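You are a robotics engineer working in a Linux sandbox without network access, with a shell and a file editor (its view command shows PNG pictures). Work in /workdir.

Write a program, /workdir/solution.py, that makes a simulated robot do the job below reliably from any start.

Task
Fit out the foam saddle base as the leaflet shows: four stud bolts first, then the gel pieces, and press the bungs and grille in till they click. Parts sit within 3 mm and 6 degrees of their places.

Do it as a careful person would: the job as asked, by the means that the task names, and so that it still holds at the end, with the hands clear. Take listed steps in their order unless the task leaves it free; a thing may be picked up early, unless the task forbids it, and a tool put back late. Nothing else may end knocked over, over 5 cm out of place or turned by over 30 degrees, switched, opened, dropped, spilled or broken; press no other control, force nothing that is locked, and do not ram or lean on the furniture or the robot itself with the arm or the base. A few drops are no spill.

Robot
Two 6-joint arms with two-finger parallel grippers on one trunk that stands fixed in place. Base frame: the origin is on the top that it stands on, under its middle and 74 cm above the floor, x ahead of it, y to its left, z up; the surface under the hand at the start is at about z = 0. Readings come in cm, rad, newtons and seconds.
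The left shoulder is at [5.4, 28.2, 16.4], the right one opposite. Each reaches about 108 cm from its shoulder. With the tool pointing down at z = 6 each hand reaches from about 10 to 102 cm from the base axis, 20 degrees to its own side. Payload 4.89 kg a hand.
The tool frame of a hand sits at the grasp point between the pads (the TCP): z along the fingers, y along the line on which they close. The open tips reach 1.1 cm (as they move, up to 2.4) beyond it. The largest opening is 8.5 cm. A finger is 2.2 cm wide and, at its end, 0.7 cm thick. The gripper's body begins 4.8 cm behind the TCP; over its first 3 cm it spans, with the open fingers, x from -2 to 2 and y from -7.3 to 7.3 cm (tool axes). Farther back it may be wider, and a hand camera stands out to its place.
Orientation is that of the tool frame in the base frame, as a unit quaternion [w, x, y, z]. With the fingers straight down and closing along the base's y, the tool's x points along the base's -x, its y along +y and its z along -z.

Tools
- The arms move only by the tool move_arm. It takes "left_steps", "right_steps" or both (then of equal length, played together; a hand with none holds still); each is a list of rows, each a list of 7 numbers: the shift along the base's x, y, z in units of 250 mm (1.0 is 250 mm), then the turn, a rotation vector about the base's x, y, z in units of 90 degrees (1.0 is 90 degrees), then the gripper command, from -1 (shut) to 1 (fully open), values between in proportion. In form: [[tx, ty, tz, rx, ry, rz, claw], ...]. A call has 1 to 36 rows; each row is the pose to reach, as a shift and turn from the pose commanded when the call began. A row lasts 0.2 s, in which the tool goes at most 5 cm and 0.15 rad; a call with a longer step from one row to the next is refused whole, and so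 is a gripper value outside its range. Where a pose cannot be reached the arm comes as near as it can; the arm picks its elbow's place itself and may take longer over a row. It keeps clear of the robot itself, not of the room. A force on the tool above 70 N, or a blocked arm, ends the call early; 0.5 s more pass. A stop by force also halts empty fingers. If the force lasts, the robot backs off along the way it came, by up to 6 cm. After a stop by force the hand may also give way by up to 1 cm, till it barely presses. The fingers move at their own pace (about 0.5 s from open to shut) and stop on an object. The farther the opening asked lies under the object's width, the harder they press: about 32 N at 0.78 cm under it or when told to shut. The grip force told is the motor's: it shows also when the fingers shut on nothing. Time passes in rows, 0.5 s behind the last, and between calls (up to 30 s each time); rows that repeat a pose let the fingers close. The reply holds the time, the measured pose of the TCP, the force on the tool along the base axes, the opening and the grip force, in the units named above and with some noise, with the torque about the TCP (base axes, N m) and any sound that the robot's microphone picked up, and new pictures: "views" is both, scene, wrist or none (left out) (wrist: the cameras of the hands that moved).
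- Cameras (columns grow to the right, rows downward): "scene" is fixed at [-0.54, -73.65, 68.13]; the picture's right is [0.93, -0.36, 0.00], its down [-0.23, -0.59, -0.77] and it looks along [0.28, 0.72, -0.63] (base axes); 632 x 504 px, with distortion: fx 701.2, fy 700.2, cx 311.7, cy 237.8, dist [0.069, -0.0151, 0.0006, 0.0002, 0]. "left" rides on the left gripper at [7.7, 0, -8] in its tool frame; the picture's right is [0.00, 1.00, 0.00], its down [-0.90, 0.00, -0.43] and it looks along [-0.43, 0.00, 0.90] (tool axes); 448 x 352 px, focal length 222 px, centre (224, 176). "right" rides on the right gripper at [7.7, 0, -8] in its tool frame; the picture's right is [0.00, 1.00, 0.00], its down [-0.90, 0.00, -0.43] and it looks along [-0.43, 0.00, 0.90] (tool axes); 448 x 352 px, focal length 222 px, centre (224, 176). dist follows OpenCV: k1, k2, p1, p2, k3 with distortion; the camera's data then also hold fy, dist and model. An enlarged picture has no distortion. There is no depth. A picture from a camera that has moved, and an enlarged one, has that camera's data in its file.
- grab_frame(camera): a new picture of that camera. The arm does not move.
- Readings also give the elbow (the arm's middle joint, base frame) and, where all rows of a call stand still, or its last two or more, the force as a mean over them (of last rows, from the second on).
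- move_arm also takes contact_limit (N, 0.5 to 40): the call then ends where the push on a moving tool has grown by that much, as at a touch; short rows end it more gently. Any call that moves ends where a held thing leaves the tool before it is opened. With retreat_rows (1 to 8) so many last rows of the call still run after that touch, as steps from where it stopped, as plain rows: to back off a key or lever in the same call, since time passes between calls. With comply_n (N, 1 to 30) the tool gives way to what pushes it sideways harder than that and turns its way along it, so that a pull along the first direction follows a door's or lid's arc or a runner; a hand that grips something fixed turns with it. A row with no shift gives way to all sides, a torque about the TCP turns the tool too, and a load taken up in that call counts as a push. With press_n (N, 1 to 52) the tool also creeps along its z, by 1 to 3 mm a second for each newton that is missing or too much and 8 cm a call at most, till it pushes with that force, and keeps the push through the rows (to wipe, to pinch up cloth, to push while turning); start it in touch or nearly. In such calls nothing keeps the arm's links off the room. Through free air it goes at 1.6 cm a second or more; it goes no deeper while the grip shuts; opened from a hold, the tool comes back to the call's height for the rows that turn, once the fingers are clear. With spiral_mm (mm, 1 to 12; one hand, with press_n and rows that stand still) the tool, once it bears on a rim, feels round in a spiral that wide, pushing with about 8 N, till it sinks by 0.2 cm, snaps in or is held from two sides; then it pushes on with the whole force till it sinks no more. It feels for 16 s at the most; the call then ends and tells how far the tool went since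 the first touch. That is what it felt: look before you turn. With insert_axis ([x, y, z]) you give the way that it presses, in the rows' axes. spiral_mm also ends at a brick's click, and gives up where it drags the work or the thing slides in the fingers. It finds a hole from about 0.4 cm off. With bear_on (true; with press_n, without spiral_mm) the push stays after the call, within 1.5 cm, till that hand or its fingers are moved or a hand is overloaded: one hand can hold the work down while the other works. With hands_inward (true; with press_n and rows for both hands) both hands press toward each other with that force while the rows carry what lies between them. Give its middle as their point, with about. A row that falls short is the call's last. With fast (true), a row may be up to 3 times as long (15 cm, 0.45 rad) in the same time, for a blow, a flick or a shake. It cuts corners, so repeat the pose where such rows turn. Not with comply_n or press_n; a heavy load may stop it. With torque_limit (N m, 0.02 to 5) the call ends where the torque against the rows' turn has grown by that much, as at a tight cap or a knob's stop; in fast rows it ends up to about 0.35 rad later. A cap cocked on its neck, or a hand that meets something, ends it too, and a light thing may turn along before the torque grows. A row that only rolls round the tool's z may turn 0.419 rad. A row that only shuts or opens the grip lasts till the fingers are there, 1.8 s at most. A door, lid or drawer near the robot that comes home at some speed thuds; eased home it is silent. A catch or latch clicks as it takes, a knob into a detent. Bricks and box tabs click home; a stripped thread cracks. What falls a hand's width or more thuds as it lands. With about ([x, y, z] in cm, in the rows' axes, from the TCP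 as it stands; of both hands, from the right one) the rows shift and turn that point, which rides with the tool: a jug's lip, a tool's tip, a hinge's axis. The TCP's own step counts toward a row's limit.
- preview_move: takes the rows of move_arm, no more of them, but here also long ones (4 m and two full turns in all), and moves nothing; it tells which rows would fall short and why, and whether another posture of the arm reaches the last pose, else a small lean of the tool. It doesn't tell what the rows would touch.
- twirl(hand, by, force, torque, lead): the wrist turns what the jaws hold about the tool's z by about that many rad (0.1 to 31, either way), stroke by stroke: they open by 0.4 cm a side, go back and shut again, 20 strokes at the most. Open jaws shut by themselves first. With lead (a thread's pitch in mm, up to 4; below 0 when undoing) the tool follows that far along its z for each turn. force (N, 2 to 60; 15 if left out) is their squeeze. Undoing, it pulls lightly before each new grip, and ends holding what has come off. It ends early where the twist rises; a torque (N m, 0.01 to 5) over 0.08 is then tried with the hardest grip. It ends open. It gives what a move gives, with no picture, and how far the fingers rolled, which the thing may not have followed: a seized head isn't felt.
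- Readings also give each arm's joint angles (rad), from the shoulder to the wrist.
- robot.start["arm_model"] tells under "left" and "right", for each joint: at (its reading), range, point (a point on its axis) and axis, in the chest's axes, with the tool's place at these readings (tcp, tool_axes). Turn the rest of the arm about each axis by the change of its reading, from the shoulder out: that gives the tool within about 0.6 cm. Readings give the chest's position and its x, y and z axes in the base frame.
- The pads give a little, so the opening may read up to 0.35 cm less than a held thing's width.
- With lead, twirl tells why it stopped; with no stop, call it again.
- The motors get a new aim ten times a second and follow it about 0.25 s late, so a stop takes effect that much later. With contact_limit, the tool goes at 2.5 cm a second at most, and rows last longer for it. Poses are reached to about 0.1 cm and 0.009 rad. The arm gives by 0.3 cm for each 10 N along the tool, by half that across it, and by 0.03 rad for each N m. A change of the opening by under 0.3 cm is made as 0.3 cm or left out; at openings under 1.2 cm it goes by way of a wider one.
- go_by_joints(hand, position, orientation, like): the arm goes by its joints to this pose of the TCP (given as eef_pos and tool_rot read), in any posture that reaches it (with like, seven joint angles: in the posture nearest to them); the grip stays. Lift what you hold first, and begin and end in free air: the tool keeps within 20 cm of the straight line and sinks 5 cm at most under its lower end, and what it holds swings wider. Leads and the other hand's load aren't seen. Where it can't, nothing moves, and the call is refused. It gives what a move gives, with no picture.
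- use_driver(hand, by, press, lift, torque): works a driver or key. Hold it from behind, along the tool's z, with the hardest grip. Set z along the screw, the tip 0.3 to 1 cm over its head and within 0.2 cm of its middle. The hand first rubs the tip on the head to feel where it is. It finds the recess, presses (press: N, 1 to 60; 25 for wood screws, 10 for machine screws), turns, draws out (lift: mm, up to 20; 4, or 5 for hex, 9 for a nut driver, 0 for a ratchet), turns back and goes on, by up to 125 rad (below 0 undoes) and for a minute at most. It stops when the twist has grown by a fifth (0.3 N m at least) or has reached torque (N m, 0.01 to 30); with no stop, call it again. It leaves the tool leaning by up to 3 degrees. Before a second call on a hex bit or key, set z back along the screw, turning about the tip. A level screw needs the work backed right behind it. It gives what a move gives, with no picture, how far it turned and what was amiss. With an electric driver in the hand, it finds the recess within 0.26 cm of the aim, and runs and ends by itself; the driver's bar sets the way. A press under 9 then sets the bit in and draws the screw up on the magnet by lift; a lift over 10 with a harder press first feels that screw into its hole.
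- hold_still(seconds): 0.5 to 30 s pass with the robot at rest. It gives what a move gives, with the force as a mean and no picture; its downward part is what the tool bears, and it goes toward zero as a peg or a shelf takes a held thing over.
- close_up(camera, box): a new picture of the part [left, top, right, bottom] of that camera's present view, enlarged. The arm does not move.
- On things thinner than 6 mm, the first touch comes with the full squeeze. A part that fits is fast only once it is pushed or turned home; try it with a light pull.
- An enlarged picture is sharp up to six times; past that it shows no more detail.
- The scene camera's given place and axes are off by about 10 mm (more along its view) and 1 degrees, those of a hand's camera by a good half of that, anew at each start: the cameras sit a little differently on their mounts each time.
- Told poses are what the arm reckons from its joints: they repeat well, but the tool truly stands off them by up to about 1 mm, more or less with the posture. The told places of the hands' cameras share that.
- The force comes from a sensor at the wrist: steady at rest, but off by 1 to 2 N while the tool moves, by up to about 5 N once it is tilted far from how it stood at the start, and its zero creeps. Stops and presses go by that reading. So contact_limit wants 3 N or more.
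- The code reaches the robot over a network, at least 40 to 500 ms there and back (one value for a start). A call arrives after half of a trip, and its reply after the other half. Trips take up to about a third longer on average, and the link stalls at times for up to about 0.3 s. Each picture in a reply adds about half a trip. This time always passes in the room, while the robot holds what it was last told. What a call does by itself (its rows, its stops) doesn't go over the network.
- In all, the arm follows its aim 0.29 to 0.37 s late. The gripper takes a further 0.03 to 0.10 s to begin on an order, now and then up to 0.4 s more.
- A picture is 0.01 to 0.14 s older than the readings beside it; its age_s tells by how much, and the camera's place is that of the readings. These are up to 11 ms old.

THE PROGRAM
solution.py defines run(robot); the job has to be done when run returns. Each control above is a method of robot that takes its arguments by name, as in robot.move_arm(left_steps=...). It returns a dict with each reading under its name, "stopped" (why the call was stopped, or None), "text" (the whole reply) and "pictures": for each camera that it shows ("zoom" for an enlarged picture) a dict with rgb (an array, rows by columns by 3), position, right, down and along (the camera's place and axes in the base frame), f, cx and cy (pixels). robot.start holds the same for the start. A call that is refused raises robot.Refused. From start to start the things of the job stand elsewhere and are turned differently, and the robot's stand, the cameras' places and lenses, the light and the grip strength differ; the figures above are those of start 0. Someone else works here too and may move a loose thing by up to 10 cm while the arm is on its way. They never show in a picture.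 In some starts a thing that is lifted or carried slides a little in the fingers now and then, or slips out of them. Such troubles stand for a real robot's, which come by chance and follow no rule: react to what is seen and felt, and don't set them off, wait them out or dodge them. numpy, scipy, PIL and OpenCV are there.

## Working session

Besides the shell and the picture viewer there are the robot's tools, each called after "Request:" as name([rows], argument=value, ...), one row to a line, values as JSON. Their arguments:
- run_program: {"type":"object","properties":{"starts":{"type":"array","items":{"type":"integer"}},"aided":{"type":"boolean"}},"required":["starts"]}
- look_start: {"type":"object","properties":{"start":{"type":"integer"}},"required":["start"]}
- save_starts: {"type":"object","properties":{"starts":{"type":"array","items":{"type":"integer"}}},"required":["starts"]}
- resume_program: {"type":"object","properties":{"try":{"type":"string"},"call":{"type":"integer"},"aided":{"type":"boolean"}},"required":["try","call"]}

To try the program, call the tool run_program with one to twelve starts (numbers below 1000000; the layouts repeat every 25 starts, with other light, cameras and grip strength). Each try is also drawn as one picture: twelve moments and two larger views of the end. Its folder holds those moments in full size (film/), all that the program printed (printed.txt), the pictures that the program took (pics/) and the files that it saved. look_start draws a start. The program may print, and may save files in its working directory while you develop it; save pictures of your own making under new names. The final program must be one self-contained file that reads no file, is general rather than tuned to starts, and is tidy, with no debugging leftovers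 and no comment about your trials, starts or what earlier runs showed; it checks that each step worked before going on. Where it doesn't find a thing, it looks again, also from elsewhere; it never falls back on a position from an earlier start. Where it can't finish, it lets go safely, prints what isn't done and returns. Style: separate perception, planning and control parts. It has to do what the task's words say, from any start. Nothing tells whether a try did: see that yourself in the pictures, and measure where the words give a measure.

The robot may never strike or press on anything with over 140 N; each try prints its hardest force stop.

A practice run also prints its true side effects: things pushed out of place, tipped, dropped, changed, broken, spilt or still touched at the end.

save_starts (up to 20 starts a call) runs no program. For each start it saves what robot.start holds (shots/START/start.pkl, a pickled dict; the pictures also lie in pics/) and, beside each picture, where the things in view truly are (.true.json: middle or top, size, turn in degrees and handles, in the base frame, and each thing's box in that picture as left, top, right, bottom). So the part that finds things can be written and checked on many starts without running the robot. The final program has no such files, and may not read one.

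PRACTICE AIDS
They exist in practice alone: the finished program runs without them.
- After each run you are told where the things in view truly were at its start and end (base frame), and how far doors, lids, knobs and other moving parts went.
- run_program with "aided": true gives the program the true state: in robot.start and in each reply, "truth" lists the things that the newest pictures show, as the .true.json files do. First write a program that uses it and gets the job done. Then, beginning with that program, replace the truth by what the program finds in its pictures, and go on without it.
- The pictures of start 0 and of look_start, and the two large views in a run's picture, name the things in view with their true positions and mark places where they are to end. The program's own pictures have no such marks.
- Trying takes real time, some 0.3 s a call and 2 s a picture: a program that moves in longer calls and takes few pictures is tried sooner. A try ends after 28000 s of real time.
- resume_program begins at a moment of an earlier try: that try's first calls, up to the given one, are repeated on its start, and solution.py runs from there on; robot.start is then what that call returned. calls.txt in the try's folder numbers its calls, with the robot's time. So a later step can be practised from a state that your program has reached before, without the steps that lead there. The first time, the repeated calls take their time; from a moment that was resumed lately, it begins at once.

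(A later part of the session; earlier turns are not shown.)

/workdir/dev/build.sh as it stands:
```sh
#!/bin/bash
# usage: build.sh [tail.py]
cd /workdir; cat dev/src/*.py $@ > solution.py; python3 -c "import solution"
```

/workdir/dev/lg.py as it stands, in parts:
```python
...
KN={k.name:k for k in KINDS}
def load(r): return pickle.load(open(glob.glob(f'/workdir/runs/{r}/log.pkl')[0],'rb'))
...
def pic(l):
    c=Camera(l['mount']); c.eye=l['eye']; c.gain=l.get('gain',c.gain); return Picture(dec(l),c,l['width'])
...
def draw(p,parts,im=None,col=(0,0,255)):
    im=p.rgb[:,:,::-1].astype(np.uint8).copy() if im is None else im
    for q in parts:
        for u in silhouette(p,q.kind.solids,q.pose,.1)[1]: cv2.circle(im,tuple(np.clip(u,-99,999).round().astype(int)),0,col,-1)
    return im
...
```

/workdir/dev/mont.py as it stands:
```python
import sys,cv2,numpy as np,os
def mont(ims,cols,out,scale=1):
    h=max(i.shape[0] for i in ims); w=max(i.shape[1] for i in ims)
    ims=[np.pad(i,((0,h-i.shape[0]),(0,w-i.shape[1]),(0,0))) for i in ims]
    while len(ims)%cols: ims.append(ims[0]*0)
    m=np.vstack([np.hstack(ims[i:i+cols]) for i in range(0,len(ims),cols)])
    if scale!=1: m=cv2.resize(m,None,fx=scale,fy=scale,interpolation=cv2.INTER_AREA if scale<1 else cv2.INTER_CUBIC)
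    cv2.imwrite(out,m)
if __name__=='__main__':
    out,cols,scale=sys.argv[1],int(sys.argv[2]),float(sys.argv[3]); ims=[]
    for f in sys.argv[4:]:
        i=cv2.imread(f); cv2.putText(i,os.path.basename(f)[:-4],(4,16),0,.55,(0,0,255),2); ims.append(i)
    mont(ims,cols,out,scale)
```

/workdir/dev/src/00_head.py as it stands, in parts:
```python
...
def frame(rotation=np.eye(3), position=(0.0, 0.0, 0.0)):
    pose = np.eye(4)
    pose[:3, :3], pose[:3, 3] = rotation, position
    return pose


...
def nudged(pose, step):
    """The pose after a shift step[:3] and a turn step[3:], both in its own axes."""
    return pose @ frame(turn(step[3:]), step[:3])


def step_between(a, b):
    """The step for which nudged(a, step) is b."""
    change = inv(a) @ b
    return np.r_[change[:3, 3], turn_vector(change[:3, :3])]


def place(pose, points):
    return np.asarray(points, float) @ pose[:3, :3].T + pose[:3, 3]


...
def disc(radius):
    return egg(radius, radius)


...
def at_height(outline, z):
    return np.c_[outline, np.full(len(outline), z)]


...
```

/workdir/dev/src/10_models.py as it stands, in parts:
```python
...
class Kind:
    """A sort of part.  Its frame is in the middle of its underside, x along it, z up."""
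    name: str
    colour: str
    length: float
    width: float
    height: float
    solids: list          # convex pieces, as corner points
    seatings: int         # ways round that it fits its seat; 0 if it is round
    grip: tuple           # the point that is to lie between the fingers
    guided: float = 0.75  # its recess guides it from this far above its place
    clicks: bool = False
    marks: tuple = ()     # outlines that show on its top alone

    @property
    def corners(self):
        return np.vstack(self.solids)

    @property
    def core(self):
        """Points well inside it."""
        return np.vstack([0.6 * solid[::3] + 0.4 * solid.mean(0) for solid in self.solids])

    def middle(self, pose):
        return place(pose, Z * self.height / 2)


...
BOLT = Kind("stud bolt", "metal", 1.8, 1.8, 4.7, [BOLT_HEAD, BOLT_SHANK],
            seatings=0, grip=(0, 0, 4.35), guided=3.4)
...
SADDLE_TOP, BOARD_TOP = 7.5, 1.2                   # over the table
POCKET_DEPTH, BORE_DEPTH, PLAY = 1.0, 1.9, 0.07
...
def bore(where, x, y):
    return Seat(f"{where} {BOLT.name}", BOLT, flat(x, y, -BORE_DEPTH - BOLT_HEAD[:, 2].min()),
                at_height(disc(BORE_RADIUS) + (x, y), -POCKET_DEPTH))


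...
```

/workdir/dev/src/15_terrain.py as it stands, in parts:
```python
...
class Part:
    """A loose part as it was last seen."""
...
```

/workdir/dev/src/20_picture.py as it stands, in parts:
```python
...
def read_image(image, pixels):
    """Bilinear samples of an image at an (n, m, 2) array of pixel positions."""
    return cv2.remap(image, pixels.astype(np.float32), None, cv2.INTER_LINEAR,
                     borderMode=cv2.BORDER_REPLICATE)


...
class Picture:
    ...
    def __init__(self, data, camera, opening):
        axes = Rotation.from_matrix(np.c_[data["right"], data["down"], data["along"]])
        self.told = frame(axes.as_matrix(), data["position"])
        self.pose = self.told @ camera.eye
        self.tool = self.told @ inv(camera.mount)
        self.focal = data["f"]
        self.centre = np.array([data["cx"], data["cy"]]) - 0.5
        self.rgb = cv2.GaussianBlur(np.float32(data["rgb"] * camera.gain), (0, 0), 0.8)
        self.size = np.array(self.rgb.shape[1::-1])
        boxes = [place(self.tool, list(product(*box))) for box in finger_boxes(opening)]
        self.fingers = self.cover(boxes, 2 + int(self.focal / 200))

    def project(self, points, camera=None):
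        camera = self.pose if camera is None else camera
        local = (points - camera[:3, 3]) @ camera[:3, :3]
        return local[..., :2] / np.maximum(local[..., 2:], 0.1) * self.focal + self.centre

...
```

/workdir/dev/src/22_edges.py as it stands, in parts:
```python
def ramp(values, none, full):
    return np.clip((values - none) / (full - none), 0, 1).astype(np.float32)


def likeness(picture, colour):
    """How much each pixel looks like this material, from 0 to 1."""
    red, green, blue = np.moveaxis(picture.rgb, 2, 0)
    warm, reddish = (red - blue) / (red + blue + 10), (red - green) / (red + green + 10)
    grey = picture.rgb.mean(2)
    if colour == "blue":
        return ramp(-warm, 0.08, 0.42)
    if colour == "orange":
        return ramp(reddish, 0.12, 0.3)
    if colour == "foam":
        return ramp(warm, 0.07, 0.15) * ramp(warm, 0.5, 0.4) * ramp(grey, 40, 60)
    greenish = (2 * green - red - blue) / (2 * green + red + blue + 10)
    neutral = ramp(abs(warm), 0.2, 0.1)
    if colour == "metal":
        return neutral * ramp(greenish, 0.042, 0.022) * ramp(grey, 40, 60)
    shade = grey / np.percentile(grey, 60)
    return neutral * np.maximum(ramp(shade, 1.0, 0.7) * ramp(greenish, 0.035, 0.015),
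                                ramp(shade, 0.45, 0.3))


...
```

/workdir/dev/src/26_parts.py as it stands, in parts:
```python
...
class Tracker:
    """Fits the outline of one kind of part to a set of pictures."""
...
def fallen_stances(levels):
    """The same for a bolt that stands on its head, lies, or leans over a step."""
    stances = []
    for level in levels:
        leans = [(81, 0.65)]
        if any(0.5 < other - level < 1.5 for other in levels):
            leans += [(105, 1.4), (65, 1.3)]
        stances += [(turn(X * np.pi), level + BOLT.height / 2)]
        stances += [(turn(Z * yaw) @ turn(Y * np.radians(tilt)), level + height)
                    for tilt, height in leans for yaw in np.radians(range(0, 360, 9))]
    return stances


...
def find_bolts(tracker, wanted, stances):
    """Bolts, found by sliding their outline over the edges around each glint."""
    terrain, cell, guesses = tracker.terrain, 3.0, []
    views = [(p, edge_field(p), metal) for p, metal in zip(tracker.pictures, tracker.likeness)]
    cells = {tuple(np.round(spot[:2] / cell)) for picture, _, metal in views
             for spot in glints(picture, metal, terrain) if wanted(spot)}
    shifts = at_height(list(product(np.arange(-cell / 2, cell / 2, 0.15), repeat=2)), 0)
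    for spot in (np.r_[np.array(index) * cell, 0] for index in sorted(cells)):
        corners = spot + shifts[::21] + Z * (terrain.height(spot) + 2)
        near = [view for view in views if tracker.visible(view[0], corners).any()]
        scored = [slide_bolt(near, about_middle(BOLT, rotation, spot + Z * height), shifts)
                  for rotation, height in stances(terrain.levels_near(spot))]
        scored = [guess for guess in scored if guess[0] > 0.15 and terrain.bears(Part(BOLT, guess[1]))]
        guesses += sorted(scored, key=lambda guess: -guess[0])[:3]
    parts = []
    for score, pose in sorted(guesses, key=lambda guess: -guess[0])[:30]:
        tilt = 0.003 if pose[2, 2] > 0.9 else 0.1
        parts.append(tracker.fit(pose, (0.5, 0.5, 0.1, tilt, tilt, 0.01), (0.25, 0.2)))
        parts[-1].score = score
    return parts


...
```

View /tmp/a.png

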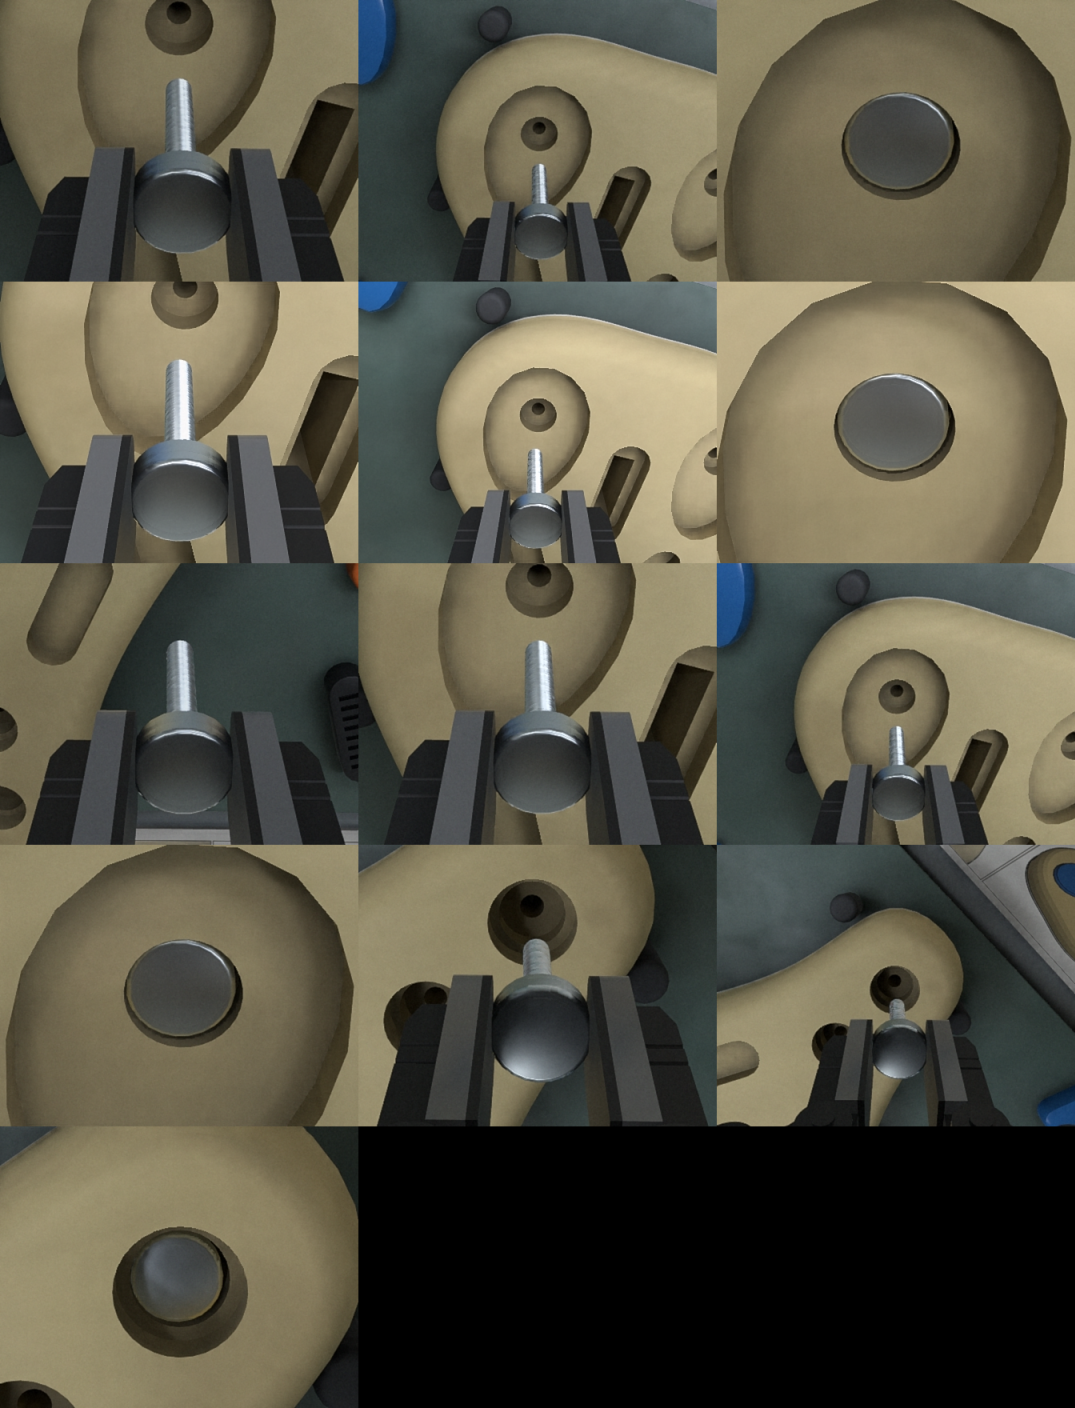

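```bash
cd /workdir && python3 - <<'E'
import re
def sub(f,a,b,n=1):
    s=open('dev/src/'+f).read(); assert s.count(a)>=1,(f,a); open('dev/src/'+f,'w').write(s.replace(a,b) if n==0 else s.replace(a,b,n))
sub('10_models.py','''    @property
    def corners(self):''','''    @property
    def size(self):
        return max(self.length, self.height)

    @property
    def corners(self):''')
sub('20_picture.py','''        self.rgb = cv2.GaussianBlur(np.float32(data["rgb"] * camera.gain), (0, 0), 0.8)
''','''        balanced = np.minimum(data["rgb"] * camera.gain, 255 * camera.gain.min())
        self.rgb = cv2.GaussianBlur(np.float32(balanced), (0, 0), 0.8)
''')
sub('26_parts.py','''        parts.append(tracker.fit(pose, (0.5, 0.5, 0.1, tilt, tilt, 0.01), (0.25, 0.2)))
        parts[-1].score = score
''','''        fit = tracker.fit(pose, (0.5, 0.5, 0.1, tilt, tilt, 0.01), (0.25, 0.2))
        parts.append(replace(fit, quality=(fit.quality + score) / 2))
''')
sub('26_parts.py','''            leans += [(105, 1.4), (65, 1.3)]
''','''            leans += [(105, 1.4), (65, 1.3)]
        if level == SADDLE_TOP - POCKET_DEPTH:
            leans += [(53, 0.7), (39, 1.1)]
''')
sub('26_parts.py','"""The same for a bolt that stands on its head, lies, or leans over a step."""','"""The same for a bolt that stands on its head, lies, or leans over a step or in a bore."""')
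E
cat > dev/src/28_checks.py <<'E'
HELD_SLACK = (0.3, 0.1, 0.15, 0.02, 0.1, 0.03)


def fit_held(picture, kind, hold):
    """The part in the hand, which may have slid or swung a little from the given hold."""
    pivot = frame(position=place(hold, kind.grip))
    solids = [place(inv(pivot) @ hold, solid) for solid in kind.solids]
    tracker = Tracker(replace(kind, solids=solids, marks=()), [picture])
    best = tracker.fit(picture.tool @ pivot, HELD_SLACK, (0.15,))
    if best.quality < 0.6:
        for x, z, swing in product((0, 0.5, -0.5), (0, 0.5), (0, 0.15, -0.15, 0.35, -0.35)):
            guess = nudged(picture.tool @ pivot, np.array([x, 0, z, 0, swing, 0]))
            fit = tracker.fit(guess, HELD_SLACK, (0.3, 0.2))
            if fit.quality > best.quality + 0.03:
                best = fit
    return Part(kind, best.pose @ inv(pivot) @ hold, best.quality)


def head_height(picture, seated):
    """How far a bolt's head stands above its seated pose, or None if no head shows there."""
    foam, heights = likeness(picture, "warm"), np.arange(-0.4, 3, 0.05)
    outside, inside = (
        read_image(foam, picture.project(place(seated, rings))).mean(1) for rings in
        ([at_height(disc(radius), BOLT.height + z) for z in heights] for radius in (0.9, 0.7)))
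    contrast = outside - inside
    return heights[contrast > contrast.max() - 0.03].mean() if contrast.max() > 0.4 else None


E
python3 - <<'E'
def sub(f,a,b,n=1):
    s=open('/workdir/dev/src/'+f).read(); assert s.count(a)>=1,(f,a); open('/workdir/dev/src/'+f,'w').write(s.replace(a,b) if n==0 else s.replace(a,b,n))
sub('22_edges.py','''    if colour == "foam":''','''    if colour == "warm":
        return ramp(warm, 0.04, 0.16)
    if colour == "foam":''')
E
cat > dev/ed.py <<'E'
def sub(f,a,b,n=1):
    import glob
    p=glob.glob('/workdir/dev/src/'+f+'*')[0]
    s=open(p).read(); assert s.count(a)>=1,(f,a); open(p,'w').write(s.replace(a,b) if n==0 else s.replace(a,b,n))
E
dev/build.sh; python3 - <<'E'
import sys; sys.path.insert(0,'/workdir/dev')
from lg import *
for r in('010_start11','010_start6','009_start11','009_start6','008_start11','008_start6'):
    try: L=load(r)
    except: continue
    for l in L:
        if l['tag']=='released' and l['kind']=='stud bolt': print(r,head_height(pic(l),l['pose']))
        if l['tag']=='held':
            p=pic(l); f=fit_held(p,KN[l['kind']],l['hold']); print('   ',l['kind'],round(f.quality,2),step_between(l['hold'],inv(p.tool)@f.pose))
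E
```

```text
    stud bolt 0.65 [-1.267  0.375 -0.214  0.072  0.242  0.005]
010_start11 -0.10000000000000009
    large gel pad 0.86 [-0.007  0.059 -0.015  0.003 -0.003  0.004]
    large gel pad 0.88 [ 0.     0.058 -0.021  0.002 -0.004  0.001]
    slim gel strip 0.88 [-0.069 -0.049  0.574  0.011  0.008 -0.005]
    slim gel strip 0.85 [-0.123 -0.06   0.515  0.001  0.023  0.003]
    bung 0.95 [-0.001  0.011 -0.028  0.011  0.016 -0.009]
    bung 0.95 [ 0.01   0.006 -0.035  0.007  0.011 -0.003]
    grille 0.76 [ 0.096  0.008  0.425  0.006 -0.022 -0.006]
    grille 0.87 [ 0.078  0.01   0.451  0.008 -0.02  -0.001]
    stud bolt 0.87 [ 0.126  0.002 -0.046 -0.02  -0.013  0.001]
010_start6 0.024999999999999883
    stud bolt 0.89 [ 0.065 -0.006  0.04   0.01  -0.006  0.005]
    stud bolt 0.65 [-1.021  0.634 -0.221  0.127  0.199 -0.005]
009_start11 -0.0750000000000001
    stud bolt 0.79 [ 0.038 -0.011 -0.072  0.001 -0.013 -0.008]
009_start11 -0.05000000000000011
    stud bolt 0.79 [ 0.078  0.101  0.236  0.009  0.01  -0.004]
    stud bolt 0.84 [-0.083  0.069 -0.027  0.022  0.011  0.011]
009_start6 None
    stud bolt 0.81 [-0.063 -0.085 -0.032 -0.016  0.022  0.006]
009_start6 -0.025000000000000105
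    stud bolt 0.87 [-0.046 -0.064  0.012 -0.019 -0.002 -0.001]
    stud bolt 0.8 [ 0.074 -0.047 -0.057 -0.018 -0.     0.013]
```

```bash
cd /workdir && python3 - <<'E'
import sys; sys.path.insert(0,'/workdir/dev')
from lg import *
ims=[]
for l in load('010_start11'):
    if l['tag']=='held':
        p=pic(l); k=KN[l['kind']]; f=fit_held(p,k,l['hold']); im=draw(p,[f]); draw(p,[Part(k,p.tool@l['hold'])],im,(0,255,0)); im[p.fingers&(np.indices(p.fingers.shape).sum(0)%8==0)]=(255,0,0); ims.append(im)
mont([ims[i] for i in(0,2,4,8)],2,'/tmp/a.png',1.3)
E
```

```text
(no output)
```

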